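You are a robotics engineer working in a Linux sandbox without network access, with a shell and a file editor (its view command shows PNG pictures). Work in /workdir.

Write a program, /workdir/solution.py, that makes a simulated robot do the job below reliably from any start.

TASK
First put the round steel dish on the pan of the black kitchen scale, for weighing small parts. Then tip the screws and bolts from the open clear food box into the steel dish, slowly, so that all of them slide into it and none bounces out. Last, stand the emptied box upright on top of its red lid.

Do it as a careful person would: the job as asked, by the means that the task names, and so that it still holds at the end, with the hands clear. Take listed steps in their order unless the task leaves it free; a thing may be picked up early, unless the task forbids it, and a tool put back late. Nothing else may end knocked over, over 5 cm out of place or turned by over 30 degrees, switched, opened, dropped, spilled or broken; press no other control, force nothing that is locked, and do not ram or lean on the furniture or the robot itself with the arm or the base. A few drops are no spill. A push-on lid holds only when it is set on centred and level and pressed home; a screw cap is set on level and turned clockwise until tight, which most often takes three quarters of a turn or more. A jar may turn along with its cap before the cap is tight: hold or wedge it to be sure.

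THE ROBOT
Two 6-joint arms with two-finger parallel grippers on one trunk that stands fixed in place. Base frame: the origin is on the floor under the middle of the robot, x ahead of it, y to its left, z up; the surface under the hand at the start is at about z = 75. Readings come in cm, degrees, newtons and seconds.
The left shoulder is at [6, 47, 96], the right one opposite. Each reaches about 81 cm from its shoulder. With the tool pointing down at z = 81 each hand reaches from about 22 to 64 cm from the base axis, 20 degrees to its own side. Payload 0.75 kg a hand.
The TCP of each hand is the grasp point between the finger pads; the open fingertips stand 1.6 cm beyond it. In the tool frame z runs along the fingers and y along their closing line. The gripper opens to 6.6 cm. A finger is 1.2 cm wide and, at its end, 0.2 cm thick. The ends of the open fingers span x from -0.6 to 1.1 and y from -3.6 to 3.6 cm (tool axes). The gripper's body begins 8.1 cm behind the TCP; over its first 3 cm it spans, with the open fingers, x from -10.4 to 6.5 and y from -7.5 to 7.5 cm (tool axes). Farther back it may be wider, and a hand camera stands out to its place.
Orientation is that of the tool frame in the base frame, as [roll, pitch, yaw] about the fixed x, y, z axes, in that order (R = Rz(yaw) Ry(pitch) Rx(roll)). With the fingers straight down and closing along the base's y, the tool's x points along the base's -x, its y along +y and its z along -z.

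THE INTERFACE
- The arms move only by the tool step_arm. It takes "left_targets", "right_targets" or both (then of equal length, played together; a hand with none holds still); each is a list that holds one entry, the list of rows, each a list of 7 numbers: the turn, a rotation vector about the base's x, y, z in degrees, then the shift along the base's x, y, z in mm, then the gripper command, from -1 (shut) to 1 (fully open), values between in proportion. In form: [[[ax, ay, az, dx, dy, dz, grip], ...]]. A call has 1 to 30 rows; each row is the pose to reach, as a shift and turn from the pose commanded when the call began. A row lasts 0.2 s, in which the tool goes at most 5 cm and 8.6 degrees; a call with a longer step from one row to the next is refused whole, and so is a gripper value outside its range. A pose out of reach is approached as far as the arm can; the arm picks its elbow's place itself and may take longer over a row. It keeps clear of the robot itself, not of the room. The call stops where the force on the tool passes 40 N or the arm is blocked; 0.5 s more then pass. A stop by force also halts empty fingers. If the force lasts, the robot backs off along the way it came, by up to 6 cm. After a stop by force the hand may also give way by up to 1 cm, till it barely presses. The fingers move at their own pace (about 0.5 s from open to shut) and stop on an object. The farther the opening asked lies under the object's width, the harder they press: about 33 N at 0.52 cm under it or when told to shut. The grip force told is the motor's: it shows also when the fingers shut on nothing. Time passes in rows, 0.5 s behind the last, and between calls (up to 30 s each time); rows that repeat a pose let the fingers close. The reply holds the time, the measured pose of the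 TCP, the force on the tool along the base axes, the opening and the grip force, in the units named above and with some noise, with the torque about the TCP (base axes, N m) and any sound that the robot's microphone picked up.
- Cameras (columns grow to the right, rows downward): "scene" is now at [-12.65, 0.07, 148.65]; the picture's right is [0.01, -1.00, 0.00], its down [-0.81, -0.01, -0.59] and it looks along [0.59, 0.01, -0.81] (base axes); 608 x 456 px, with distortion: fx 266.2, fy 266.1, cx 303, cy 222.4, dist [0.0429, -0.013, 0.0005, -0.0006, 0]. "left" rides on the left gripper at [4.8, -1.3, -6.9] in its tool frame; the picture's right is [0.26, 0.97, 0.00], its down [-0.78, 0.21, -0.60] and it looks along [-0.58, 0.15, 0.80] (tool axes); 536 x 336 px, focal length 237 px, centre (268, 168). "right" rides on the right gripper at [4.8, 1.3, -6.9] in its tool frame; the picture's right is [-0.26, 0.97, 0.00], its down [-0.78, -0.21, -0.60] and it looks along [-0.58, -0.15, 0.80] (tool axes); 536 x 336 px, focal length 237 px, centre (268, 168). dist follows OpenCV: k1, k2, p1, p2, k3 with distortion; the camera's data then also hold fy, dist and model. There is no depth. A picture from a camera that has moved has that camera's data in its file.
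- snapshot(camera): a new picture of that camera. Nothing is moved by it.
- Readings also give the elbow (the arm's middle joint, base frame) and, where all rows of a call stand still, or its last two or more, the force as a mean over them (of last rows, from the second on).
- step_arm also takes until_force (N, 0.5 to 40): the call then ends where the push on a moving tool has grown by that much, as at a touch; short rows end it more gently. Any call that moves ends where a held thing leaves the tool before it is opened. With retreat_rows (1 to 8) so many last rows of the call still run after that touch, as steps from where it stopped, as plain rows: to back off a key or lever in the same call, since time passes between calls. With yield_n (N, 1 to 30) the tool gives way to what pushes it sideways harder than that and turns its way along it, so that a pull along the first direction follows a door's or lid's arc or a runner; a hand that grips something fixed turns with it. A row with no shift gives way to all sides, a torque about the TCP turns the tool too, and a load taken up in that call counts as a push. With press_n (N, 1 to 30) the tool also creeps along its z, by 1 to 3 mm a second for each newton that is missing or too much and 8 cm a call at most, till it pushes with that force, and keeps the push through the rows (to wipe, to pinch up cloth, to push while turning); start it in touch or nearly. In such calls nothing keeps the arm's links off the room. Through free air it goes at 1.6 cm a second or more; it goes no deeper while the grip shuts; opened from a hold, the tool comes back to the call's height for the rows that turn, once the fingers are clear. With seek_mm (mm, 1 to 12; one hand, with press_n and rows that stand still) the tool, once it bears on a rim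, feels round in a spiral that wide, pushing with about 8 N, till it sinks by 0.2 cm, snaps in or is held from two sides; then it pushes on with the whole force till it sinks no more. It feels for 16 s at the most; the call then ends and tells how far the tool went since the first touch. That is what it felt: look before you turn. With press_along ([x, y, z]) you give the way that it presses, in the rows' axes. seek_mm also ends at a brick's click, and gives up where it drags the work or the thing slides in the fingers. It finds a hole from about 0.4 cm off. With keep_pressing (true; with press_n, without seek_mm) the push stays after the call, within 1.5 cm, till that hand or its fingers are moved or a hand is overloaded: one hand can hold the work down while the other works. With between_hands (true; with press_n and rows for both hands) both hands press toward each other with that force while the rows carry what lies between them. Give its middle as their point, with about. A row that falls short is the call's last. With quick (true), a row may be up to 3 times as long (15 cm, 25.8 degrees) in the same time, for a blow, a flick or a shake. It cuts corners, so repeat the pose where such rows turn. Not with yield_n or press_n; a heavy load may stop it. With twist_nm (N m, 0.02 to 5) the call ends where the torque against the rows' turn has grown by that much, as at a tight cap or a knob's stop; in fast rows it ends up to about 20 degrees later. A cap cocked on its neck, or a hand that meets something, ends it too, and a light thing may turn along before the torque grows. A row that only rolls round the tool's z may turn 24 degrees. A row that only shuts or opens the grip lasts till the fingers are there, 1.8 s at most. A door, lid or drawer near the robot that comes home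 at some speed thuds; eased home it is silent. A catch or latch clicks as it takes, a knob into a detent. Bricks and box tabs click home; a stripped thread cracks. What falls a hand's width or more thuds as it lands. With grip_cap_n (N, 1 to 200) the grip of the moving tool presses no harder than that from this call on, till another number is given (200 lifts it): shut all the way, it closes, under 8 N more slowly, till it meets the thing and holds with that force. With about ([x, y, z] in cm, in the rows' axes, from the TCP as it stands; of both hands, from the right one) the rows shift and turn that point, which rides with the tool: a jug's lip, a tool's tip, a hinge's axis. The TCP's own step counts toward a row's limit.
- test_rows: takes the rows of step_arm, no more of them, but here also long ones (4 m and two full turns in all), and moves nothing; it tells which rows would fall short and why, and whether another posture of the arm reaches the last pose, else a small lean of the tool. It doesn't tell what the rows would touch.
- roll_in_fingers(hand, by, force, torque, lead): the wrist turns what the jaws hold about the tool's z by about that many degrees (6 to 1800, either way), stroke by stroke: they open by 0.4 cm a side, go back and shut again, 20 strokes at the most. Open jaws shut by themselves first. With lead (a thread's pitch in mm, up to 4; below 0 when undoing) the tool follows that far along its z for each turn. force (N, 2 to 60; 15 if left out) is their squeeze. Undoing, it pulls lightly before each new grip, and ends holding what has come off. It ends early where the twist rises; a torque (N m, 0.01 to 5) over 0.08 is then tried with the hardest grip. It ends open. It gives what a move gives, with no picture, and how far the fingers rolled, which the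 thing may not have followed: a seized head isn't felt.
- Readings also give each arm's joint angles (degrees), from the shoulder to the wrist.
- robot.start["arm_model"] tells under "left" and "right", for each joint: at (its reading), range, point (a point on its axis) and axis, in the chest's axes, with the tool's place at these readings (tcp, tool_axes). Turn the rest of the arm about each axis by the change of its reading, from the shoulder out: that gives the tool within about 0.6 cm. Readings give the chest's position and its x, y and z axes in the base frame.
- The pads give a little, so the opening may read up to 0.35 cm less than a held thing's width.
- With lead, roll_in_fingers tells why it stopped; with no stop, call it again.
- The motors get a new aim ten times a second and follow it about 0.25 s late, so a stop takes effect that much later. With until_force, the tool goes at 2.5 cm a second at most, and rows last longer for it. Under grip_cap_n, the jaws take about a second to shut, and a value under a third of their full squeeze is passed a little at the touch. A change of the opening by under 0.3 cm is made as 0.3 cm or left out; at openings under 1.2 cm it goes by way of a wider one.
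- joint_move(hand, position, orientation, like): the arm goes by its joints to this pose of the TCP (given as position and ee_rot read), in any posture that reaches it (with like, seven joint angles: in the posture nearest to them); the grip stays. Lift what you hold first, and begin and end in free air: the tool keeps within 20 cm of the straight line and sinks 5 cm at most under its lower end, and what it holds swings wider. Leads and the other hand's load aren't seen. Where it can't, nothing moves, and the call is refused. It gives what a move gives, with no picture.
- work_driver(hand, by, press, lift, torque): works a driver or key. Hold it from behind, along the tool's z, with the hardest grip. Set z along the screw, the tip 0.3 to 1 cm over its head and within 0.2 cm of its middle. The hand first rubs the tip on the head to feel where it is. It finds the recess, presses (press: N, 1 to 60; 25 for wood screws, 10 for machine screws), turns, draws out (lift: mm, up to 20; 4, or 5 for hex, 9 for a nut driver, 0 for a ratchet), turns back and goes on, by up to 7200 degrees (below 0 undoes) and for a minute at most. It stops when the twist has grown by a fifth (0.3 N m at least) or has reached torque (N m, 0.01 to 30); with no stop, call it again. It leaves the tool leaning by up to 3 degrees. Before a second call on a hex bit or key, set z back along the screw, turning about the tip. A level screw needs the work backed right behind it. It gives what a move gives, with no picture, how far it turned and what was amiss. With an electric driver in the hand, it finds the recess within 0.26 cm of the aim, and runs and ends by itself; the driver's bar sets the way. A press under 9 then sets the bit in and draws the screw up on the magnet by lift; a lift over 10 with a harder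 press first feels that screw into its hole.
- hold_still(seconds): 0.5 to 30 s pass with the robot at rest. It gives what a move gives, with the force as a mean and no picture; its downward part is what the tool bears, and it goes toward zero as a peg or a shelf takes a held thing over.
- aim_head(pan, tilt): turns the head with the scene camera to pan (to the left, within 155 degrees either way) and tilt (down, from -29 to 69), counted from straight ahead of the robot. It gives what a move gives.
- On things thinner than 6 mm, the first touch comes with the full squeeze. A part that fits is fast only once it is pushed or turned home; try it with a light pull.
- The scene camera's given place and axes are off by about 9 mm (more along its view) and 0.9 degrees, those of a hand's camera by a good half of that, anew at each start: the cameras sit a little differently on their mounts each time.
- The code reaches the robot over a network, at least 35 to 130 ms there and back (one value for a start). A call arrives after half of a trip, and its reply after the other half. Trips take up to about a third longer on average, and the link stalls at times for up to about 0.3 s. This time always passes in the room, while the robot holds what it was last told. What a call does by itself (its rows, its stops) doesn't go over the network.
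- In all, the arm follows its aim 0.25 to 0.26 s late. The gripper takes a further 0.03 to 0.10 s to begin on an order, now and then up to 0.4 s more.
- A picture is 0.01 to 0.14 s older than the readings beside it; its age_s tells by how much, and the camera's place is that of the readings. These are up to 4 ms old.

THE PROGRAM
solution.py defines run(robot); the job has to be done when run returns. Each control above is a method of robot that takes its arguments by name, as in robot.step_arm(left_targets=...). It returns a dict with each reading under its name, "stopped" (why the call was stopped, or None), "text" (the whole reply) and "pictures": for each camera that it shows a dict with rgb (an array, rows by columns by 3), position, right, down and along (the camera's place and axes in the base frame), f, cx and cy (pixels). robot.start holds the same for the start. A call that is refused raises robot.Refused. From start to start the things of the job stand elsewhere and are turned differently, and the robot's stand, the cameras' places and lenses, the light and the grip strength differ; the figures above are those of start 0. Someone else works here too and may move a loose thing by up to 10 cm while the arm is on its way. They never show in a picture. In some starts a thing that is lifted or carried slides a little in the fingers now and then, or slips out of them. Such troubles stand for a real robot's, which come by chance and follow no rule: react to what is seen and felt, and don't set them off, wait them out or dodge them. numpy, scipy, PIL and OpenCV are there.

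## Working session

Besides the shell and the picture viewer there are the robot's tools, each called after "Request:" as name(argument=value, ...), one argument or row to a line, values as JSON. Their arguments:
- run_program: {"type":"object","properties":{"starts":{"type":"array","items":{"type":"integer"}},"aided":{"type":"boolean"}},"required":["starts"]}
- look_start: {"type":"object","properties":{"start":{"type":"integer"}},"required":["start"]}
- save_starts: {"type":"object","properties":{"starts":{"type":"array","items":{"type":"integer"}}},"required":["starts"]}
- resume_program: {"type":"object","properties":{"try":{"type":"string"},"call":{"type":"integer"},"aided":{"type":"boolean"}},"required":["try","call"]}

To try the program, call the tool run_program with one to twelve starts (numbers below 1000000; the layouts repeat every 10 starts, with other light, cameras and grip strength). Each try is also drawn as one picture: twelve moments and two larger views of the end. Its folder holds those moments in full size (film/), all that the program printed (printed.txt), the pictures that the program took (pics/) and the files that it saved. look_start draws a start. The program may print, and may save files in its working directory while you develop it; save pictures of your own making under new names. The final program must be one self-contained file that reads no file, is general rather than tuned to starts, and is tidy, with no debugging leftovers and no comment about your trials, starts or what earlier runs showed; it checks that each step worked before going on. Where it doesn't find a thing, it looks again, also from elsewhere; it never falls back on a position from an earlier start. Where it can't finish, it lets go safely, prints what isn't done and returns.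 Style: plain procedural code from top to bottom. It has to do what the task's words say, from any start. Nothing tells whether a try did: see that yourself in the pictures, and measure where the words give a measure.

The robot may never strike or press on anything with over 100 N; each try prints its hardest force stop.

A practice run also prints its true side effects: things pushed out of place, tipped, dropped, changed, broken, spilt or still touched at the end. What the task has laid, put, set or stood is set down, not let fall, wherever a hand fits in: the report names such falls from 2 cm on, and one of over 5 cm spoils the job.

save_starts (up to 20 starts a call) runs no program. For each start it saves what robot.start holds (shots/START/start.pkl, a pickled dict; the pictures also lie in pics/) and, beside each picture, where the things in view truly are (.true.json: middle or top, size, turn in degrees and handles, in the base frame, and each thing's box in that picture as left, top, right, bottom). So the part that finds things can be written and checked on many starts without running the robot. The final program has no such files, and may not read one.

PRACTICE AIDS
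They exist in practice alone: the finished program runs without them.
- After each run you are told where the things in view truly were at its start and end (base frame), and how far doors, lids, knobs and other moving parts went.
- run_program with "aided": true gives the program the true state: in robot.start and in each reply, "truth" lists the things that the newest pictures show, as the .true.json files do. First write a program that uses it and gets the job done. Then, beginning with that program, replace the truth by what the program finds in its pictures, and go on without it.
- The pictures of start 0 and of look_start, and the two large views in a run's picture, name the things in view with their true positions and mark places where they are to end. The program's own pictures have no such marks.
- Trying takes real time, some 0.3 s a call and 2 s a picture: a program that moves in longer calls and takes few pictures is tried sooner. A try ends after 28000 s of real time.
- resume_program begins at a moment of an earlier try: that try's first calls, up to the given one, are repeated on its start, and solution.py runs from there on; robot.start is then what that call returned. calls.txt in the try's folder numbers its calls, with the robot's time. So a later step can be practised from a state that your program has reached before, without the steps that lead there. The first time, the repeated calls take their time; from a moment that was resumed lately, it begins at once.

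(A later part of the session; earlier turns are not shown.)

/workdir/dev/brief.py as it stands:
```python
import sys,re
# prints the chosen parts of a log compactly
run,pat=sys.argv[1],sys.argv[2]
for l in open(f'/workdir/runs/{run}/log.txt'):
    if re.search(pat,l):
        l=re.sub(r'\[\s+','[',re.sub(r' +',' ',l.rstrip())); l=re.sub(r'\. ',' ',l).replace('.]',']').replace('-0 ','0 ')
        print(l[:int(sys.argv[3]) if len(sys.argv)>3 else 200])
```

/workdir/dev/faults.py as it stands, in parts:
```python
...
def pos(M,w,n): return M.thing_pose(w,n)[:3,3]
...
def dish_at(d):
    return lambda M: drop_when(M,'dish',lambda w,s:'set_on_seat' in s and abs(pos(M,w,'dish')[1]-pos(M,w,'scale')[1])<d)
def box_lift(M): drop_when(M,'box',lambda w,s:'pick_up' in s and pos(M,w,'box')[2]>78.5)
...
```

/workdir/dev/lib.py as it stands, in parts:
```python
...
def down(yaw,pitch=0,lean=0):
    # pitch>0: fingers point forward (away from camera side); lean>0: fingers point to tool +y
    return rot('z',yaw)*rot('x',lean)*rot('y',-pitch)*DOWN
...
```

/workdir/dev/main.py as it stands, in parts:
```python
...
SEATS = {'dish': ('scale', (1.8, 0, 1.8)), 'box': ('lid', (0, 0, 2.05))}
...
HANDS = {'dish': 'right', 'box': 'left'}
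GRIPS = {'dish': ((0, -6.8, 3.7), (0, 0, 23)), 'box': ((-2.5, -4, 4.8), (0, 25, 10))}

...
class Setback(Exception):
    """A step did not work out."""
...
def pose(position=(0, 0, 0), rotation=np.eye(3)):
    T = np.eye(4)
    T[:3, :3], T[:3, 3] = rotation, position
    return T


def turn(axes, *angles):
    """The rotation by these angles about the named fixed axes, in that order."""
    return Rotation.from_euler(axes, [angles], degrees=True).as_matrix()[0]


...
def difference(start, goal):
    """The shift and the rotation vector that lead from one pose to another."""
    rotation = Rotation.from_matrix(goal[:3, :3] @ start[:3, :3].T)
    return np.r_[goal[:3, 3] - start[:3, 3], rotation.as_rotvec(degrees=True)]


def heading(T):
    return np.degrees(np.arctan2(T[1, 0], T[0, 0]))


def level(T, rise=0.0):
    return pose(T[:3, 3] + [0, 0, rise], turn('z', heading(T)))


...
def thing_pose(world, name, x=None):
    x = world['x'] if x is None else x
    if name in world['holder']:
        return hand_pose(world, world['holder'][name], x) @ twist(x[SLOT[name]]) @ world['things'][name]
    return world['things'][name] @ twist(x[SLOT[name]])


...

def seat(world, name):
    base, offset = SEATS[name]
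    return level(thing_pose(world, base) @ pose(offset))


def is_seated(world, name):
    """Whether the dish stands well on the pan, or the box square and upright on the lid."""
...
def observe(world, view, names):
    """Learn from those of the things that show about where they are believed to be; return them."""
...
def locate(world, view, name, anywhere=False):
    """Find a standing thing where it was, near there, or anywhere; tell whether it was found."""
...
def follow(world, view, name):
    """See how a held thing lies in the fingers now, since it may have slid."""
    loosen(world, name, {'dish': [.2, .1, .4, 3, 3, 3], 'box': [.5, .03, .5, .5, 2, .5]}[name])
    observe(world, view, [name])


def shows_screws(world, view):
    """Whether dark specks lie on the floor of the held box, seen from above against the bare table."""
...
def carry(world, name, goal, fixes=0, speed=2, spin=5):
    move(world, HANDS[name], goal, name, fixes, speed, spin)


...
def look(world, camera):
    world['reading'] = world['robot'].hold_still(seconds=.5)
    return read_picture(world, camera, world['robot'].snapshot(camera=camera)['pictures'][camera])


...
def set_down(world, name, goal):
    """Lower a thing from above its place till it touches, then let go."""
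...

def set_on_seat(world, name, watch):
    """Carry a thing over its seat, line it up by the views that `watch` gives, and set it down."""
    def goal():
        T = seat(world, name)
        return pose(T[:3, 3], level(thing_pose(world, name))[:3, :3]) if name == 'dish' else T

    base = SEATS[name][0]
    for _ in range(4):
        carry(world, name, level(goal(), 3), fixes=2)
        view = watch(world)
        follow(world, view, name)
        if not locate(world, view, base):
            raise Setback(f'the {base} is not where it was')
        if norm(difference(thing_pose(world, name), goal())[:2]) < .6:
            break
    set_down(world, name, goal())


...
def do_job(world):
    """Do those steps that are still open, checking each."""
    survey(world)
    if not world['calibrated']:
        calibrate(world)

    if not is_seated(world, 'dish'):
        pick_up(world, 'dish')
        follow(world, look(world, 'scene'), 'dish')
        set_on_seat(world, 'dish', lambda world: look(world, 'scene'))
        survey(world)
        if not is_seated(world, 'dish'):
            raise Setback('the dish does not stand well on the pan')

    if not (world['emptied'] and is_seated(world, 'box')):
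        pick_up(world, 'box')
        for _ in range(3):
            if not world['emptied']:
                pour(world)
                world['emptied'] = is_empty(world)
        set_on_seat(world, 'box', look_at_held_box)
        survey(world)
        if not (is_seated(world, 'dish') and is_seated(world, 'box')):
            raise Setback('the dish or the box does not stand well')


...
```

View /tmp/a.png

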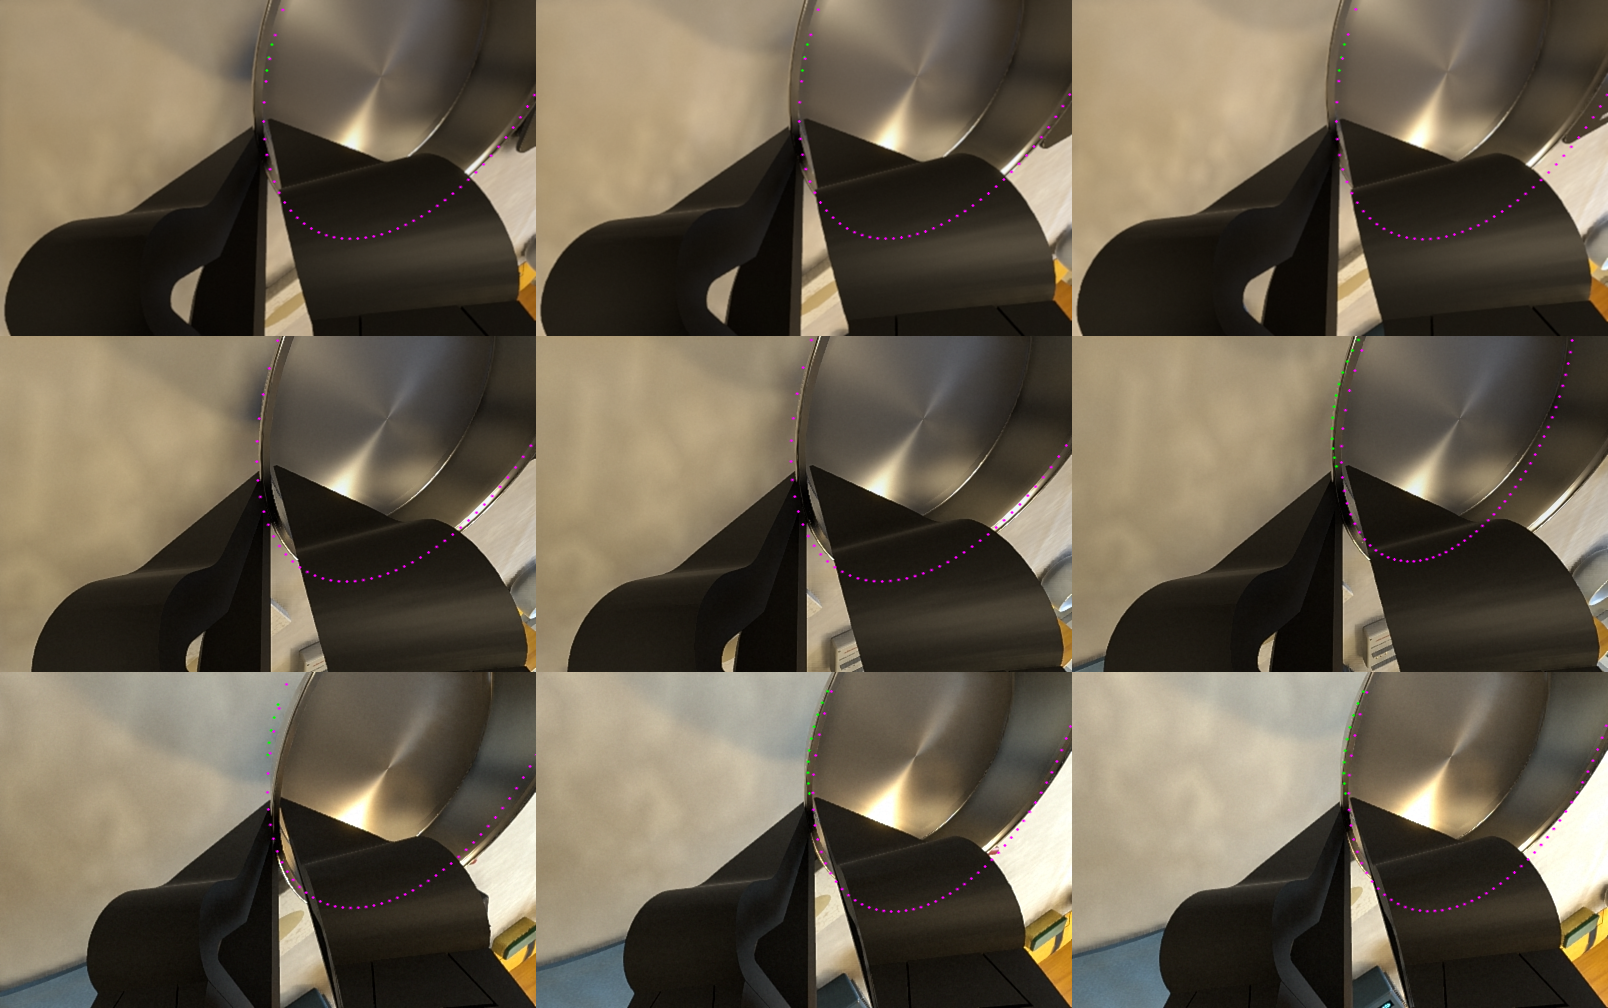

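```bash
cd /workdir; python3 dev/brief.py 018_start71 '.' 200 | grep -v screws | awk '/^#21 /{f=1} f' | grep -E 'LOOK|locate|observe|stopped' | cut -c1-170 | head -60
```

```text
#21 call 133 t208.4 LOOK left pick_up/close_in
 locate True b28 b24 | box [38.6 25.2 78.1] h4 t0 ERR [-0.3 -0.6 0.1] true t0 low 75.0
#22 call 144 t226.3 LOOK right pour
 observe ['box'] b39 | box [39.2 25 82.8] h4 t2 ERR [0.2 -0.3 0.2] true t1 low 79.5
#23 call 152 t241.2 LOOK right pour
 observe ['dish'] d44 | dish [43.7 13.1 78.9] h0 t0 ERR [-0.1 0 0 ] true t0 low 76.8
 observe ['box'] b26 | box [39.3 10.3 91.4] h-4 t61 ERR [0 -0.2 0.3] true t59 low 82.0
#24 call 155 t245.9 LOOK right pour
 observe ['box'] b23 | box [39.6 10.4 87.1] h-2 t59 ERR [0.2 -0.3 0.3] true t58 low 77.7
#25 call 159 t251.8 LOOK right pour
 observe ['box'] b26 | box [40.3 11.4 87.3] h-11 t70 ERR [0.3 -0.2 0.2] true t70 low 77.7
#26 call 163 t257.8 LOOK right pour
 observe ['box'] b21 | box [40.8 12.5 87.1] h-22 t81 ERR [0.5 -0.3 0 ] true t80 low 77.8
#27 call 167 t263.5 LOOK right pour
 observe ['box'] b23 | box [41.6 13.4 88.4] h-29 t90 ERR [0.6 -0.4 -0.2] true t89 low 79.6
#28 call 171 t269.3 LOOK right pour
 observe ['box'] b22 | box [41.7 14.9 88.7] h-38 t99 ERR [0.3 -0.2 0.1] true t99 low 79.3
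#29 call 175 t275.2 LOOK right pour
 observe ['box'] b23 | box [42.5 15.8 88.7] h-48 t110 ERR [0.3 -0.1 0.1] true t110 low 79.1
#30 call 192 t308.6 LOOK right is_empty/look_at_held_box/look_at
 observe ['box'] b29 | box [38.6 34.5 82.6] h-90 t1 ERR [0.4 0.1 -0.1] true t2 low 79.3
#31 call 196 t314.0 LOOK right pour
 observe ['box'] b33 | box [38.4 34.4 83.2] h-90 t1 ERR [0.3 0 0.5] true t3 low 79.2
#32 call 207 t340.8 LOOK right pour
 observe ['dish'] d46 | dish [43.8 13 78.9] h0 t0 ERR [0 -0.1 0 ] true t0 low 76.8
 observe ['box'] b25 | box [39.6 9.9 91.2] h-4 t61 ERR [0.2 -0.1 0.3] true t59 low 81.8
#33 call 210 t345.5 LOOK right pour
 observe ['box'] b23 | box [39.9 10.5 86.9] h-3 t60 ERR [0.6 -0.2 0 ] true t58 low 77.8
#34 call 214 t351.5 LOOK right pour
 observe ['box'] b20 | box [40 11.4 87.6] h-12 t71 ERR [0.5 -0.1 0.2] true t69 low 78.1
#35 call 218 t357.4 LOOK right pour
 observe ['box'] b27 | box [40.7 12.2 87.5] h-18 t79 ERR [0.3 -0.2 0.1] true t79 low 78.1
#36 call 222 t363.4 LOOK right pour
 observe ['box'] b26 | box [41.9 13.3 87.7] h-30 t90 ERR [0.7 -0.4 -0.3] true t90 low 79.1
#37 call 226 t369.2 LOOK right pour
 observe ['box'] b23 | box [41.9 14.9 89 ] h-40 t100 ERR [0.3 -0.2 0.1] true t100 low 79.6
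#38 call 230 t375.1 LOOK right pour
 observe ['box'] b24 | box [42.7 15.8 88.6] h-48 t110 ERR [0.3 -0.2 0.1] true t110 low 79.1
#39 call 247 t407.5 LOOK right is_empty/look_at_held_box/look_at
 observe ['box'] b28 | box [38.4 34.7 83.2] h-90 t3 ERR [0.3 0.6 0 ] true t3 low 79.7
#40 call 255 t418.9 LOOK right set_on_seat/look_at_held_box/look_at
 observe ['box'] b34 | box [57.9 19 83.5] h-90 t1 ERR [0.5 0 0 ] true t0 low 80.4
 locate False l6 l23 | lid [57.7 19.9 76.5] h-90 t3 ERR [-0.6 -0.5 0.2] true t3 low 75.0
 c271 l make_safe [0 0 -4 0 0 0] n25 -> [35.9 21.4 79.1] F[1 -2 -1] o0.26 box [38.8 25.6 78.1] h4 t1 ERR [0.6 -0.1 0 ] true t1 low 75.0 stopped in row 11 (left hand): the
#41 call 282 t463.3 LOOK scene survey
 locate True s53 s51 s51 | scale [44.4 14.2 75.9] h4 t0 ERR [1.7 0.5 0 ] true t0 low 75.0
 locate True l51 l51 l25 | lid [59 20.8 76.4] h-89 t3 ERR [0.7 0.4 0.1] true t3 low 75.0
 locate True d49 d21 d26 | dish [44.5 11.7 78.9] h0 t0 ERR [0.3 0.2 0 ] true t0 low 76.8
 locate True b31 b30 b22 | box [38.2 25.5 78.1] h6 t0 ERR [0 -0.3 0.1] true t0 low 75.0
#42 call 287 t474.1 LOOK left calibrate/look_at
 observe ['scale', 'lid', 'dish', 'box'] s30 l39 d37 b23 | scale [44.1 12.8 75.9] h3 t0 ERR [1.4 -0.9 0 ] true t0 low 75.0 | lid [58.6 19.4 76.6] h-88 t3 ERR [0.3 -1 0.3]
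#43 call 292 t482.4 LOOK left calibrate/look_at
 observe ['lid', 'dish'] s12 l49 d48 b6 | scale [43.7 13.3 75.9] h4 t0 ERR [1 -0.4 0 ] true t0 low 75.0 | lid [58.6 20.1 76.3] h-89 t3 ERR [0.3 -0.3 0 ] true t3 low 75.0 
#44 call 298 t491.9 LOOK left calibrate/look_at
 observe ['lid', 'dish', 'box'] s2 l55 d46 b34 | scale [43.1 13.3 75.9] h3 t0 ERR [0.4 -0.4 0 ] true t0 low 75.0 | lid [58 20.1 76.2] h-89 t3 ERR [-0.3 -0.3 -0.1] true t3
#45 call 303 t499.5 LOOK left calibrate/look_at
 observe ['lid', 'dish', 'box'] s23 l43 d44 b30 | scale [43.1 13.3 75.9] h3 t0 ERR [0.4 -0.4 0 ] true t0 low 75.0 | lid [58 20.1 76.2] h-88 t3 ERR [-0.3 -0.3 -0.1] true t
#46 call 311 t513.2 LOOK right calibrate/look_at
 observe ['lid', 'dish', 'box'] s20 l37 d42 b28 | scale [43.1 13.4 75.9] h3 t0 ERR [0.4 -0.3 0 ] true t0 low 75.0 | lid [58 20.2 76.2] h-88 t3 ERR [-0.3 -0.2 -0.1] true t
#47 call 316 t521.6 LOOK right calibrate/look_at
```

```bash
cd /workdir; cp dev/main.py dev/main_v3.py; python3 - <<'E'
p='dev/main.py'; s=open(p).read()
def rep(a,b):
    global s
    assert s.count(a)==1,a
    s=s.replace(a,b)
rep("((0, -6.8, 3.7), (0, 0, 23))","((0, -6.7, 3.4), (0, 0, 23))")
rep('''    """See how a held thing lies in the fingers now, since it may have slid."""''','''    """See how a held thing lies in the fingers now, since it may have slid; tell whether it was seen."""''')
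rep('''    observe(world, view, [name])


def shows''','''    return bool(observe(world, view, [name]))


def shows''')
rep('''def set_on_seat(world, name, watch):
    """Carry a thing over its seat, line it up by the views that `watch` gives, and set it down."""
    def goal():
        T = seat(world, name)
        return pose(T[:3, 3], level(thing_pose(world, name))[:3, :3]) if name == 'dish' else T

    base = SEATS[name][0]
    for _ in range(4):
        carry(world, name, level(goal(), 3), fixes=2)
        view = watch(world)
        follow(world, view, name)
        if not locate(world, view, base):
            raise Setback(f'the {base} is not where it was')
        if norm(difference(thing_pose(world, name), goal())[:2]) < .6:
            break
    set_down(world, name, goal())
''','''def bring_over_pan(world):
    """Stop beside the scale to see how the dish hangs, then cross the edge high enough for it to sag."""
    aside = pose((0, -18.5, 0))
    carry(world, 'dish', aside @ level(seat(world, 'dish'), 4.7))
    if not follow(world, look(world, 'scene'), 'dish'):
        raise Setback('the dish does not hang well in the fingers')
    carry(world, 'dish', aside @ level(seat(world, 'dish'), 4.7), fixes=1)
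    carry(world, 'dish', level(seat(world, 'dish'), 4.7))


def set_on_seat(world, name, watch):
    """Carry a thing over its seat, line it up by the views that `watch` gives, and set it down."""
    base = SEATS[name][0]
    for _ in range(4):
        carry(world, name, level(seat(world, name), 3), fixes=2)
        view = watch(world)
        follow(world, view, name)
        if not locate(world, view, base):
            raise Setback(f'the {base} is not where it was')
        if norm(difference(thing_pose(world, name), seat(world, name))[:2]) < .6:
            break
    set_down(world, name, seat(world, name))
''')
rep('''def seat(world, name):
    base, offset = SEATS[name]
    return level(thing_pose(world, base) @ pose(offset))
''','''def seat(world, name):
    """The pose in which a thing is to end. The round dish may keep its heading."""
    base, offset = SEATS[name]
    T = thing_pose(world, base) @ pose(offset)
    return pose(T[:3, 3], turn('z', heading(thing_pose(world, name) if name == 'dish' else T)))
''')
rep('''        follow(world, look(world, 'scene'), 'dish')
        set_on_seat''','''        bring_over_pan(world)
        set_on_seat''')
open(p,'w').write(s)
f='dev/faults.py'; t=open(f).read()
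t=t.replace("lambda w,s:'set_on_seat' in s and abs(pos(M,w,'dish')[1]","lambda w,s:('set_on_seat' in s or 'bring_over_pan' in s) and abs(pos(M,w,'dish')[1]")
open(f,'w').write(t)
E
echo '{"80":"dish_at(20)","82":"dish_at(3)","83":"dish_at(11)"}' > dev/plan.json; grep -n "seat(world" dev/main.py
```

```text
164:def seat(world, name):
175:    T = inv(seat(world, name)) @ thing_pose(world, name)
627:        target = .73 * seat(world, 'dish')[:3, 3] + .27 * thing_pose(world, neighbour)[:3, 3]
695:    carry(world, 'dish', aside @ level(seat(world, 'dish'), 4.7))
698:    carry(world, 'dish', aside @ level(seat(world, 'dish'), 4.7), fixes=1)
699:    carry(world, 'dish', level(seat(world, 'dish'), 4.7))
702:def set_on_seat(world, name, watch):
706:        carry(world, name, level(seat(world, name), 3), fixes=2)
711:        if norm(difference(thing_pose(world, name), seat(world, name))[:2]) < .6:
713:    set_down(world, name, seat(world, name))
797:        set_on_seat(world, 'dish', lambda world: look(world, 'scene'))
808:        set_on_seat(world, 'box', look_at_held_box)
```

Request:
run_program(
  starts=[71,72,80,82,83],
  aided=true,
)

```text
start 71: the program ran to its end; ended at 281 s after 177 calls; force stops 0; side effects: none; picture: runs/022_start71/film.png
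truly, at the start (base frame, cm): steel parts dish middle [33.8, -27.7, 77.1], turned 20.0 degrees; kitchen scale pan top [41.8, -1.0, 76.8], turned -90.0 degrees; food box middle [38.0, 18.0, 78.0], turned 0.0 degrees; steel bolt middle [38.3, 19.2, 75.6], turned -90.0 degrees; brass bolt middle [35.2, 19.2, 75.6], turned -90.0 degrees; nylon wing screw middle [41.0, 18.0, 75.7], turned -90.0 degrees; nylon wing screw middle [32.6, 17.1, 75.7], turned -90.0 degrees; lid middle [57.0, 19.9, 76.3], turned -90.0 degrees; kitchen scale tare button middle [31.4, -6.5, 76.9], slid to -0.0 (shut 0.0, open 0.2); kitchen scale middle [40.0, -1.0, 75.9], turned -90.0 degrees; pliers middle [55.8, -21.7, 75.8], turned -118.0 degrees
truly, at the end (base frame, cm): steel parts dish middle [41.9, -0.9, 78.9], turned 24.0 degrees; kitchen scale pan top [41.8, -1.0, 76.8], turned -90.0 degrees; food box middle [57.0, 19.7, 79.8], turned -90.0 degrees; steel bolt middle [41.7, 3.4, 78.5], turned 72.0 degrees; brass bolt middle [43.8, 3.2, 78.5], turned -66.0 degrees; nylon wing screw middle [45.3, 1.4, 78.5], turned -177.0 degrees; nylon wing screw middle [38.0, 2.2, 78.5], turned -63.0 degrees; lid middle [57.0, 19.9, 76.3], turned -90.0 degrees; foam repair panel middle [55.0, -43.5, 75.8], turned -76.0 degrees; kitchen scale tare button middle [31.4, -6.5, 76.9], slid to -0.0 (shut 0.0, open 0.2)
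truly, parts that move: kitchen scale tare button slides from 0 (shut) to 2 (open) mm: -0 at the start, -0 to -0 on the way, -0 at the end; servo tester knob turns from -120 (shut) to 120 (open) degrees: -120 at the start, -120 to -120 on the way, -120 at the end; servo tester power button slides from 0 (shut) to 2 (open) mm: -0 at the start, -0 to -0 on the way, -0 at the end; servo arm turns from -60 (shut) to 60 (open) degrees: -60 at the start, -60 to -60 on the way, -60 at the end; compartment box lid turns from 0 (shut) to 181 (open) degrees: 181 at the start, 181 to 181 on the way, 181 at the end
scenario None
Done.

start 72: the program ran to its end; ended at 288 s after 180 calls; force stops 0; side effects: none; picture: runs/022_start72/film.png
truly, at the start (base frame, cm): steel parts dish middle [35.2, -29.0, 77.1], turned 86.0 degrees; kitchen scale pan top [36.8, 4.0, 76.8], turned -90.0 degrees; food box middle [33.0, 23.0, 78.0], turned 0.0 degrees; steel bolt middle [33.3, 24.2, 75.6], turned -90.0 degrees; brass bolt middle [30.2, 24.2, 75.6], turned -90.0 degrees; nylon wing screw middle [36.0, 23.0, 75.7], turned -90.0 degrees; nylon wing screw middle [27.6, 22.1, 75.7], turned -90.0 degrees; lid middle [52.0, 24.9, 76.3], turned -90.0 degrees; kitchen scale tare button middle [26.4, -1.5, 76.9], slid to -0.0 (shut 0.0, open 0.2); pliers middle [50.8, -16.7, 75.8], turned -118.0 degrees; kitchen scale middle [35.0, 4.0, 75.9], turned -90.0 degrees; foam repair panel middle [50.0, -38.5, 75.8], turned -76.0 degrees; servo tester knob middle [68.1, -14.1, 78.6], turned to -120.0 degrees (shut -120.0, open 120.0); servo tester power button middle [67.2, -9.1, 77.8], slid to -0.0 (shut 0.0, open 0.2)
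truly, at the end (base frame, cm): steel parts dish middle [37.1, 4.6, 78.9], turned 78.0 degrees; kitchen scale pan top [36.8, 4.0, 76.8], turned -90.0 degrees; food box middle [52.5, 24.7, 80.1], turned -90.0 degrees; steel bolt middle [40.1, 6.3, 78.4], turned 108.0 degrees; brass bolt middle [38.2, 9.4, 78.5], turned -25.0 degrees; nylon wing screw middle [40.1, 5.7, 79.7], turned -105.0 degrees; nylon wing screw middle [35.4, 8.8, 78.5], turned -35.0 degrees; lid middle [52.1, 24.9, 76.3], turned -90.0 degrees; foam repair panel middle [50.0, -38.5, 75.8], turned -76.0 degrees
truly, parts that move: kitchen scale tare button slides from 0 (shut) to 2 (open) mm: -0 at the start, -0 to -0 on the way, -0 at the end; servo tester knob turns from -120 (shut) to 120 (open) degrees: -120 at the start, -120 to -120 on the way, -120 at the end; servo tester power button slides from 0 (shut) to 2 (open) mm: -0 at the start, -0 to -0 on the way, -0 at the end; servo arm turns from -60 (shut) to 60 (open) degrees: -60 at the start, -60 to -60 on the way, -60 at the end; compartment box lid turns from 0 (shut) to 181 (open) degrees: 181 at the start, 181 to 181 on the way, 181 at the end
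scenario None
Done.

start 80: the program ran to its end; ended at 342 s after 220 calls; force stops 0; side effects: none; picture: runs/022_start80/film.png
truly, at the start (base frame, cm): steel parts dish middle [36.4, -27.5, 77.1], turned -144.0 degrees; kitchen scale pan top [41.8, -1.0, 76.8], turned -90.0 degrees; food box middle [38.0, 18.0, 78.0], turned 0.0 degrees; steel bolt middle [38.3, 19.2, 75.6], turned -90.0 degrees; brass bolt middle [35.2, 19.2, 75.6], turned -90.0 degrees; nylon wing screw middle [41.0, 18.0, 75.7], turned -90.0 degrees; nylon wing screw middle [32.6, 17.1, 75.7], turned -90.0 degrees; lid middle [57.0, 19.9, 76.3], turned -90.0 degrees; kitchen scale middle [40.0, -1.0, 75.9], turned -90.0 degrees; kitchen scale tare button middle [31.4, -6.5, 76.9], slid to -0.0 (shut 0.0, open 0.2); pliers middle [55.8, -21.7, 75.8], turned -118.0 degrees
truly, at the end (base frame, cm): steel parts dish middle [42.6, -0.9, 78.9], turned -134.0 degrees; kitchen scale pan top [41.8, -1.0, 76.8], turned -90.0 degrees; food box middle [57.0, 19.7, 79.8], turned -90.0 degrees; steel bolt middle [42.3, 0.3, 78.5], turned -159.0 degrees; brass bolt middle [45.6, 2.4, 78.5], turned -64.0 degrees; nylon wing screw middle [40.6, 4.6, 78.5], turned 103.0 degrees; nylon wing screw middle [46.7, 0.3, 78.5], turned 11.0 degrees; lid middle [57.0, 19.9, 76.3], turned -90.0 degrees; foam repair panel middle [55.0, -43.5, 75.8], turned -76.0 degrees; kitchen scale tare button middle [31.4, -6.5, 76.9], slid to -0.0 (shut 0.0, open 0.2)
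truly, parts that move: kitchen scale tare button slides from 0 (shut) to 2 (open) mm: -0 at the start, -0 to -0 on the way, -0 at the end; servo tester knob turns from -120 (shut) to 120 (open) degrees: -120 at the start, -120 to -120 on the way, -120 at the end; servo tester power button slides from 0 (shut) to 2 (open) mm: -0 at the start, -0 to -0 on the way, -0 at the end; servo arm turns from -60 (shut) to 60 (open) degrees: -60 at the start, -60 to -60 on the way, -60 at the end; compartment box lid turns from 0 (shut) to 181 (open) degrees: 181 at the start, 181 to 181 on the way, 181 at the end
scenario dish_at(20)
FAULT drop dish [ 42.3 -19.5  81.1]
Setback: the held thing left the tool (injected)
Done.

start 82: the program ran to its end; ended at 346 s after 227 calls; force stops 0; side effects: none; picture: runs/022_start82/film.png
truly, at the start (base frame, cm): steel parts dish middle [35.2, -29.0, 77.1], turned 86.0 degrees; kitchen scale pan top [36.8, 4.0, 76.8], turned -90.0 degrees; food box middle [33.0, 23.0, 78.0], turned 0.0 degrees; steel bolt middle [33.3, 24.2, 75.6], turned -90.0 degrees; brass bolt middle [30.2, 24.2, 75.6], turned -90.0 degrees; nylon wing screw middle [36.0, 23.0, 75.7], turned -90.0 degrees; nylon wing screw middle [27.6, 22.1, 75.7], turned -90.0 degrees; lid middle [52.0, 24.9, 76.3], turned -90.0 degrees; kitchen scale tare button middle [26.4, -1.5, 76.9], slid to -0.0 (shut 0.0, open 0.2); pliers middle [50.8, -16.7, 75.8], turned -118.0 degrees; kitchen scale middle [35.0, 4.0, 75.9], turned -90.0 degrees; foam repair panel middle [50.0, -38.5, 75.8], turned -76.0 degrees; servo tester knob middle [68.0, -14.2, 78.6], turned to -120.0 degrees (shut -120.0, open 120.0)
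truly, at the end (base frame, cm): steel parts dish middle [36.9, 4.1, 78.9], turned 77.0 degrees; kitchen scale pan top [36.8, 4.0, 76.8], turned -90.0 degrees; food box middle [52.1, 24.7, 80.0], turned -90.0 degrees; steel bolt middle [35.9, 7.8, 78.5], turned 68.0 degrees; brass bolt middle [40.4, 8.7, 78.5], turned -129.0 degrees; nylon wing screw middle [38.1, 8.5, 78.5], turned 68.0 degrees; nylon wing screw middle [34.1, 8.3, 78.5], turned -17.0 degrees; lid middle [52.1, 24.9, 76.3], turned -90.0 degrees; foam repair panel middle [50.0, -38.5, 75.8], turned -76.0 degrees
truly, parts that move: kitchen scale tare button slides from 0 (shut) to 2 (open) mm: -0 at the start, -0 to -0 on the way, -0 at the end; servo tester knob turns from -120 (shut) to 120 (open) degrees: -120 at the start, -120 to -120 on the way, -120 at the end; servo tester power button slides from 0 (shut) to 2 (open) mm: -0 at the start, -0 to -0 on the way, -0 at the end; servo arm turns from -60 (shut) to 60 (open) degrees: -60 at the start, -60 to -60 on the way, -60 at the end; charger mode button slides from 0 (shut) to 2 (open) mm: -0 at the start, -0 to -0 on the way, -0 at the end; compartment box lid turns from 0 (shut) to 181 (open) degrees: 181 at the start, 181 to 181 on the way, 181 at the end
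scenario dish_at(3)
FAULT drop dish [36.5  3.9 81.1]
Setback: the held thing left the tool (injected)
Done.

start 83: the program ran to its end; ended at 348 s after 222 calls; force stops 0; side effects: none; picture: runs/022_start83/film.png
truly, at the start (base frame, cm): steel parts dish middle [25.6, -19.9, 77.1], turned -93.0 degrees; kitchen scale pan top [36.8, 9.0, 76.8], turned -90.0 degrees; food box middle [33.0, 28.0, 78.0], turned 0.0 degrees; steel bolt middle [33.3, 29.2, 75.6], turned -90.0 degrees; brass bolt middle [30.2, 29.2, 75.6], turned -90.0 degrees; nylon wing screw middle [36.0, 28.0, 75.7], turned -90.0 degrees; lid middle [52.0, 29.9, 76.3], turned -90.0 degrees; kitchen scale tare button middle [26.4, 3.5, 76.9], slid to -0.0 (shut 0.0, open 0.2); kitchen scale middle [35.0, 9.0, 75.9], turned -90.0 degrees; pliers middle [50.8, -11.7, 75.8], turned -118.0 degrees
truly, at the end (base frame, cm): steel parts dish middle [36.1, 8.8, 78.9], turned -101.0 degrees; kitchen scale pan top [36.8, 9.0, 76.8], turned -90.0 degrees; food box middle [52.3, 29.7, 80.0], turned -90.0 degrees; steel bolt middle [36.8, 13.2, 78.5], turned -108.0 degrees; brass bolt middle [37.7, 13.7, 78.5], turned 10.0 degrees; nylon wing screw middle [34.6, 11.9, 78.5], turned -95.0 degrees; nylon wing screw middle [32.7, 6.0, 78.5], turned -50.0 degrees; lid middle [52.0, 29.9, 76.3], turned -90.0 degrees; foam repair panel middle [50.0, -33.5, 75.8], turned -76.0 degrees; cleaning rag middle [51.7, -56.8, 75.3], its own corners [[43.9, -44.7, 75.3], [39.6, -63.9, 75.3], [58.9, -68.3, 75.4], [63.3, -49.1, 75.3]], 100% lying open; kitchen scale middle [35.0, 9.0, 75.9], turned -90.0 degrees
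truly, parts that move: kitchen scale tare button slides from 0 (shut) to 2 (open) mm: -0 at the start, -0 to -0 on the way, -0 at the end; servo tester knob turns from -120 (shut) to 120 (open) degrees: -120 at the start, -120 to -120 on the way, -120 at the end; servo tester power button slides from 0 (shut) to 2 (open) mm: -0 at the start, -0 to -0 on the way, -0 at the end; servo arm turns from -60 (shut) to 60 (open) degrees: -60 at the start, -60 to -60 on the way, -60 at the end; compartment box lid turns from 0 (shut) to 181 (open) degrees: 181 at the start, 181 to 181 on the way, 181 at the end
scenario dish_at(11)
FAULT drop dish [37.6 -0.4 81.6]
Setback: the held thing left the tool (injected)
Done.
```

```bash
cd /workdir; ls; ls runs | tail -20; wc -l dev/main.py; cat solution.py
```

```text
dev
m.png
m1.png
m2.png
m_left.png
m_right.png
pics
runs
shots
solution.py
start0
z.png
017_start66
017_start68
018_start70
018_start71
018_start72
018_start73
018_start74
018_start75
018_start76
018_start77
018_start78
018_start79
019_start71
020_start70
021_start72
022_start71
022_start72
022_start80
022_start82
022_start83
830 dev/main.py
import sys; sys.path.insert(0,'/workdir/dev')
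import importlib, wrap, faults
def run(robot): wrap.run(robot, importlib.reload(faults).pick())
```

```bash
cd /workdir; sed -n 1,300p dev/main.py
```

```text
"""Put the steel dish on the scale, tip the screws into it, and stand the emptied box on its lid.

Things are found by fitting their shapes to the edges in the pictures. The same fits feed a Kalman
filter that learns how far the joints and cameras are off from their readings, so the hands are
steered by their true poses. Poses are 4 x 4 matrices in the base frame; units are cm and degrees.
"""
from contextlib import suppress

import cv2
import numpy as np
from numpy.linalg import inv, norm
from scipy.spatial.transform import Rotation

TABLE = 75.0

# A shape is a stack of rings (radius, height) round a rectangular core (half length, half width).
# rim: the ring that shows from all sides; slack: how far the real thing may lie from the shape;
# least: the weakest fit that counts as seeing it; span: the range of y in which it is looked for.
SHAPES = {
    'scale': dict(core=(8.95, 6.45), rings=[(2.05, 0), (2, 1.77)],
                  rim=None, slack=.1, least=.25, span=(-35, 35)),
    'lid': dict(core=(5.38, 1.77), rings=[(3.08, .6), (3, 2.12)],
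                rim=None, slack=.1, least=.22, span=(-10, 55)),
    'dish': dict(core=(0, 0), rings=[(6.1, 1), (7.38, 4.2)],
                 rim=1, slack=.1, least=.22, span=(-52, 20)),
    'box': dict(core=(5.35, 1.78), rings=[(1.78, .3), (2.3, 6.05), (2.76, 6.07), (2.78, 5.65)],
                rim=1, slack=.3, least=.17, span=(0, 52)),
}
# What the dish and the box are to stand on, and where in its frame. The pan lies behind the display.
SEATS = {'dish': ('scale', (1.8, 0, 1.8)), 'box': ('lid', (0, 0, 2.05))}
# Which hand takes them, and its place and (yaw, pitch, lean) in their frame, astride the wall.
HANDS = {'dish': 'right', 'box': 'left'}
GRIPS = {'dish': ((0, -6.7, 3.4), (0, 0, 23)), 'box': ((-2.5, -4, 4.8), (0, 25, 10))}

SIDE = {'left': 1, 'right': -1}
JOINTS = [0, 1, 3, 4, 5, 6]
# By how many degrees friction makes each joint trail its command.
FRICTION = np.array([.16, 1, .46, .18, .28, .2])
# The open fingers in the left hand's picture; the right hand's picture is its mirror image.
FINGERS = [[(0, 80), (192, 78), (198, 125), (85, 336), (0, 336)],
           [(335, 150), (352, 122), (536, 250), (536, 336), (372, 336)]]
DIRECTIONS = 12

# The filter keeps six numbers for each part: an arm's joint offsets, or a small shift and turn of
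# a camera on its mount, of a thing, or of the newest picture alone.
PARTS = ['left arm', 'right arm', 'left', 'right', 'scene', *SHAPES, 'shake']
SLOT = {part: slice(6 * i, 6 * i + 6) for i, part in enumerate(PARTS)}


class Setback(Exception):
    """A step did not work out."""


# ---------------------------------------------------------------- poses

def pose(position=(0, 0, 0), rotation=np.eye(3)):
    T = np.eye(4)
    T[:3, :3], T[:3, 3] = rotation, position
    return T


def turn(axes, *angles):
    """The rotation by these angles about the named fixed axes, in that order."""
    return Rotation.from_euler(axes, [angles], degrees=True).as_matrix()[0]


def twist(v):
    """The pose for a shift and a rotation vector, or the poses for many."""
    v = np.asarray(v, float)
    T = np.zeros(v.shape[:-1] + (4, 4))
    T[..., :3, :3] = Rotation.from_rotvec(v[..., 3:], degrees=True).as_matrix()
    T[..., :3, 3], T[..., 3, 3] = v[..., :3], 1
    return T


def difference(start, goal):
    """The shift and the rotation vector that lead from one pose to another."""
    rotation = Rotation.from_matrix(goal[:3, :3] @ start[:3, :3].T)
    return np.r_[goal[:3, 3] - start[:3, 3], rotation.as_rotvec(degrees=True)]


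def heading(T):
    return np.degrees(np.arctan2(T[1, 0], T[0, 0]))


def level(T, rise=0.0):
    return pose(T[:3, 3] + [0, 0, rise], turn('z', heading(T)))


def downward(yaw, pitch=0, lean=0):
    """A hand pointing down, pitched forward, leaning to its left, then turned by yaw."""
    return turn('yxz', 180 - pitch, lean, yaw)


# ---------------------------------------------------------------- what is believed of the world

def new_world(robot):
    arm, hand_camera = [1.5, 1, 1, 3.5, 2, 3], [.35, .35, .6, .4, .4, .4]
    sigma = np.r_[arm, arm, hand_camera, hand_camera, [.5, .5, .8, 1.3, .8, .8], np.zeros(30)]
    return dict(robot=robot, reading=robot.start, x=np.zeros(len(sigma)), P=np.diag(sigma ** 2),
                things={}, holder={}, taken_from={}, calibrated=False, emptied=False,
                grip=dict.fromkeys(SIDE, 1), lag=dict.fromkeys(SIDE, 0 * FRICTION),
                random=np.random.default_rng(0))


def joint_angles(world, hand):
    return np.array(world['reading'][hand + '_joint angles'])[JOINTS]


def model_pose(world, hand, angles):
    """Where the arm's model puts the tool at these joint angles."""
    reading, model = world['reading'], world['robot'].start['arm_model'][hand]
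    at, axes, points = (np.array(model[key])[JOINTS] for key in ('at', 'axis', 'point'))
    T = pose(reading['chest position'], np.transpose(reading['chest axes']))
    for R, p in zip(Rotation.from_rotvec(axes * np.c_[angles - at], degrees=True).as_matrix(), points):
        T = T @ pose(p - R @ p, R)
    return T @ pose(model['tcp'])


def jacobian(world, hand, angles):
    T = model_pose(world, hand, angles)
    return np.transpose([difference(T, model_pose(world, hand, angles + d)) for d in .1 * np.eye(6)]) / .1


def arm_error(world, hand, x):
    """The transform from a hand's read pose to its true pose, in the arm's present posture."""
    read = joint_angles(world, hand)
    return model_pose(world, hand, read + x[SLOT[hand + ' arm']]) @ inv(model_pose(world, hand, read))


def hand_pose(world, hand, x=None):
    reading = world['reading']
    read = pose(reading[hand + '_position'], turn('xyz', *reading[hand + '_ee_rot']))
    return arm_error(world, hand, world['x'] if x is None else x) @ read


def thing_pose(world, name, x=None):
    x = world['x'] if x is None else x
    if name in world['holder']:
        return hand_pose(world, world['holder'][name], x) @ twist(x[SLOT[name]]) @ world['things'][name]
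    return world['things'][name] @ twist(x[SLOT[name]])


def camera_pose(world, view, x):
    camera = view['camera']
    T = view['pose'] @ twist(x[SLOT[camera]] + x[SLOT['shake']])
    return T if camera == 'scene' else arm_error(world, camera, x) @ T


def seen_pose(world, view, name, x):
    return inv(camera_pose(world, view, x)) @ thing_pose(world, name, x)


def loosen(world, part, sigma):
    world['P'][SLOT[part], SLOT[part]] += np.diag(np.square(sigma))


def forget(world, part, sigma):
    slot = SLOT[part]
    world['x'][slot] = world['P'][slot] = world['P'][:, slot] = 0
    loosen(world, part, sigma)


def seat(world, name):
    """The pose in which a thing is to end. The round dish may keep its heading."""
    base, offset = SEATS[name]
    T = thing_pose(world, base) @ pose(offset)
    return pose(T[:3, 3], turn('z', heading(thing_pose(world, name) if name == 'dish' else T)))


def is_seated(world, name):
    """Whether the dish stands well on the pan, or the box square and upright on the lid."""
    if name in world['holder'] or not {name, SEATS[name][0]} <= set(world['things']):
        return False
    T = inv(seat(world, name)) @ thing_pose(world, name)
    square = name == 'dish' or abs(T[0, 0]) > np.cos(np.radians(15))
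    return norm(T[:3, 3]) < 1.8 and T[2, 2] > np.cos(np.radians(15)) and square


def outside(world, name, places):
    """How far these places on the table lie outside a standing thing; below 0 within it."""
    if name not in world['things']:
        return np.full(len(places), np.inf)
    T, shape = thing_pose(world, name), SHAPES[name]
    local = abs((places - T[:2, 3]) @ T[:2, :2])
    return norm(np.maximum(local - shape['core'], 0), axis=1) - shape['rings'][0][0]


def footing(world, name, places):
    """The height at which a thing stands at these places: on the table, or on what it belongs on."""
    base, offset = SEATS.get(name, (None, (0, 0, 0)))
    return TABLE + offset[2] * (outside(world, base, places) < 0)


def believe_standing(world, name, T, spread, fallen=False):
    """Start afresh from the belief that a thing stands within about `spread` of this pose.

    The lid does not lie quite flat, and a fallen thing may lean on the edge of the lid or the scale.
    """
    place = T[None, :2, 3]
    height = footing(world, name, place)[0]
    lean = 3 if name == 'lid' or (name == 'box' and height > TABLE) else .1
    if fallen and any(-3 < outside(world, base, place)[0] < 8 for base in ('scale', 'lid')):
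        height, lean = TABLE + 1, 10
    yaw, yaw_spread = (0, 0) if name == 'dish' else (heading(T), 3 * spread)
    world['holder'].pop(name, None)
    world['things'][name] = pose((*place[0], height), turn('z', yaw))
    forget(world, name, [spread, spread, .1 * lean, lean, lean, yaw_spread])


def grip_in(name):
    place, angles = GRIPS[name]
    return pose(place, downward(*angles))


def grip_pose(world, name):
    """Where the hand takes a standing thing. If that leans, the hand does not, and keeps off the table."""
    T, grip = thing_pose(world, name), grip_in(name)
    x, y, z = (T @ grip)[:3, 3]
    return pose((x, y, max(z, TABLE + grip[2, 3])), (level(T) @ grip)[:3, :3])


def believe_held(world, name):
    """The fingers have shut on a thing: they may swing the dish, but lie flat on the box's wall."""
    held = inv(hand_pose(world, HANDS[name])) @ thing_pose(world, name)
    if name == 'box':
        held = twist(difference(np.eye(4), held @ grip_in(name)) * [1, 0, 1, 0, 1, 0]) @ inv(grip_in(name))
    world['things'][name], world['holder'][name] = held, HANDS[name]
    forget(world, name, {'dish': [1, .6, .4, 5, 5, 12], 'box': [.6, .1, .6, 1, 3, 1]}[name])


# ---------------------------------------------------------------- shapes in pictures

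def surface(name, count):
    """Points round each ring, their tangents, and the normals of the faces under and over them."""
    (a, b), rings, up = SHAPES[name]['core'], np.array(SHAPES[name]['rings']), np.array([0, 0, 1.0])
    angle = np.radians(np.r_[np.add.outer([0, 90, 180, 270], np.linspace(0, 90, 10)).ravel(), 360])
    corner = np.repeat([(a, b), (-a, b), (-a, -b), (a, -b), (a, b)], [10, 10, 10, 10, 1], axis=0)
    edge = corner + rings[:, 0].max() * np.c_[np.cos(angle), np.sin(angle)]
    length = np.r_[0, np.cumsum(norm(np.diff(edge, axis=0), axis=1))]
    stations = (np.arange(count) + .5) / count * length[-1]
    x, y, angle = (np.interp(stations, length, v) for v in (*corner.T, angle))
    core, out = np.c_[x, y, 0 * x], np.c_[np.cos(angle), np.sin(angle), 0 * x]
    points = np.concatenate([core + r * out + z * up for r, z in rings])
    faces = np.concatenate([dz * out - dr * up for dr, dz in [(1, 0), *np.diff(rings, axis=0), (-1, 0)]])
    return points, np.tile(np.cross(up, out), (len(rings), 1)), faces[:-count], faces[count:]


def project(view, T, points):
    """The pixels of a thing's points, for one pose or many in the camera's frame."""
    seen = points @ np.swapaxes(T[..., :3, :3], -1, -2) + T[..., None, :3, 3]
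    x, y = (np.clip(seen[..., i] / np.maximum(seen[..., 2], 1e-3), -1.6, 1.6) for i in (0, 1))
    if 'dist' in view:
        (k1, k2, p1, p2, k3), r2 = view['dist'], x * x + y * y
        scale = 1 + r2 * (k1 + r2 * (k2 + r2 * k3))
        x, y = (x * scale + 2 * p1 * x * y + p2 * (r2 + 2 * x * x),
                y * scale + 2 * p2 * x * y + p1 * (r2 + 2 * y * y))
    return np.stack([view['f'] * x + view['cx'], view.get('fy', view['f']) * y + view['cy']], -1)


def outline(view, name, T, count):
    """A shape's points, their places and normal angles in the picture, and how well each shows."""
    points, tangents, under, over = surface(name, count)
    eye = inv(T)[..., :3, 3]
    sees_under, sees_over = (eye @ face.T > (face * points).sum(1) for face in (under, over))
    is_edge = (sees_under != sees_over) | (np.arange(len(points)) // count == SHAPES[name]['rim'])
    places = project(view, T, points)
    along = (project(view, T, points + .05 * tangents) - places) / .05
    broadside = np.minimum(1, norm(along, axis=-1) * norm(eye, axis=-1, keepdims=True) / view['f'])
    return points, places, np.arctan2(along[..., 0], -along[..., 1]), is_edge * broadside


def pixels(view, places):
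    """Row and column indices for places in the picture, kept within it."""
    index = np.clip(np.rint(places), 0, np.array(view['clear'].shape[::-1]) - 1).astype(int)
    return index[..., 1], index[..., 0]


def grow(mask, size):
    return cv2.dilate(np.uint8(mask), np.ones((size, size), np.uint8)) > 0


def read_picture(world, camera, picture):
    """A view: the picture, its colour gradients, and its thin edges sorted by direction."""
    axes = np.transpose([picture['right'], picture['down'], picture['along']])
    view = dict(picture, camera=camera, pose=pose(picture['position'], Rotation.from_matrix(axes).as_matrix()))
    forget(world, 'shake', [.1, .1, .3, .05, .05, .05] if camera == 'scene' else [.08, .08, .15, .15, .15, .15])

    r, g, b = cv2.GaussianBlur(picture['rgb'].astype(np.float32), (0, 0), .9).transpose(2, 0, 1)
    grey = (r + g + b) / 3
    view['brightness'], view['red'] = grey / (np.percentile(grey, 70) + 1), r > 1.45 * g + 10
    colour = np.dstack([grey, r - g, (r + g) / 2 - b])
    light = cv2.GaussianBlur(grey, (0, 0), 8)[..., None] + 60
    view['gx'], view['gy'] = (cv2.Sobel(colour, -1, *d, scale=1 / 8) / light for d in ((1, 0), (0, 1)))

    clear = np.pad(np.ones_like(grey, np.uint8)[4:-4, 4:-4], 4)
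    if camera != 'scene':
        cv2.fillPoly(clear, np.int32(FINGERS), 0)
    view['clear'] = (clear[:, ::-1] if camera == 'right' else clear) > 0
```

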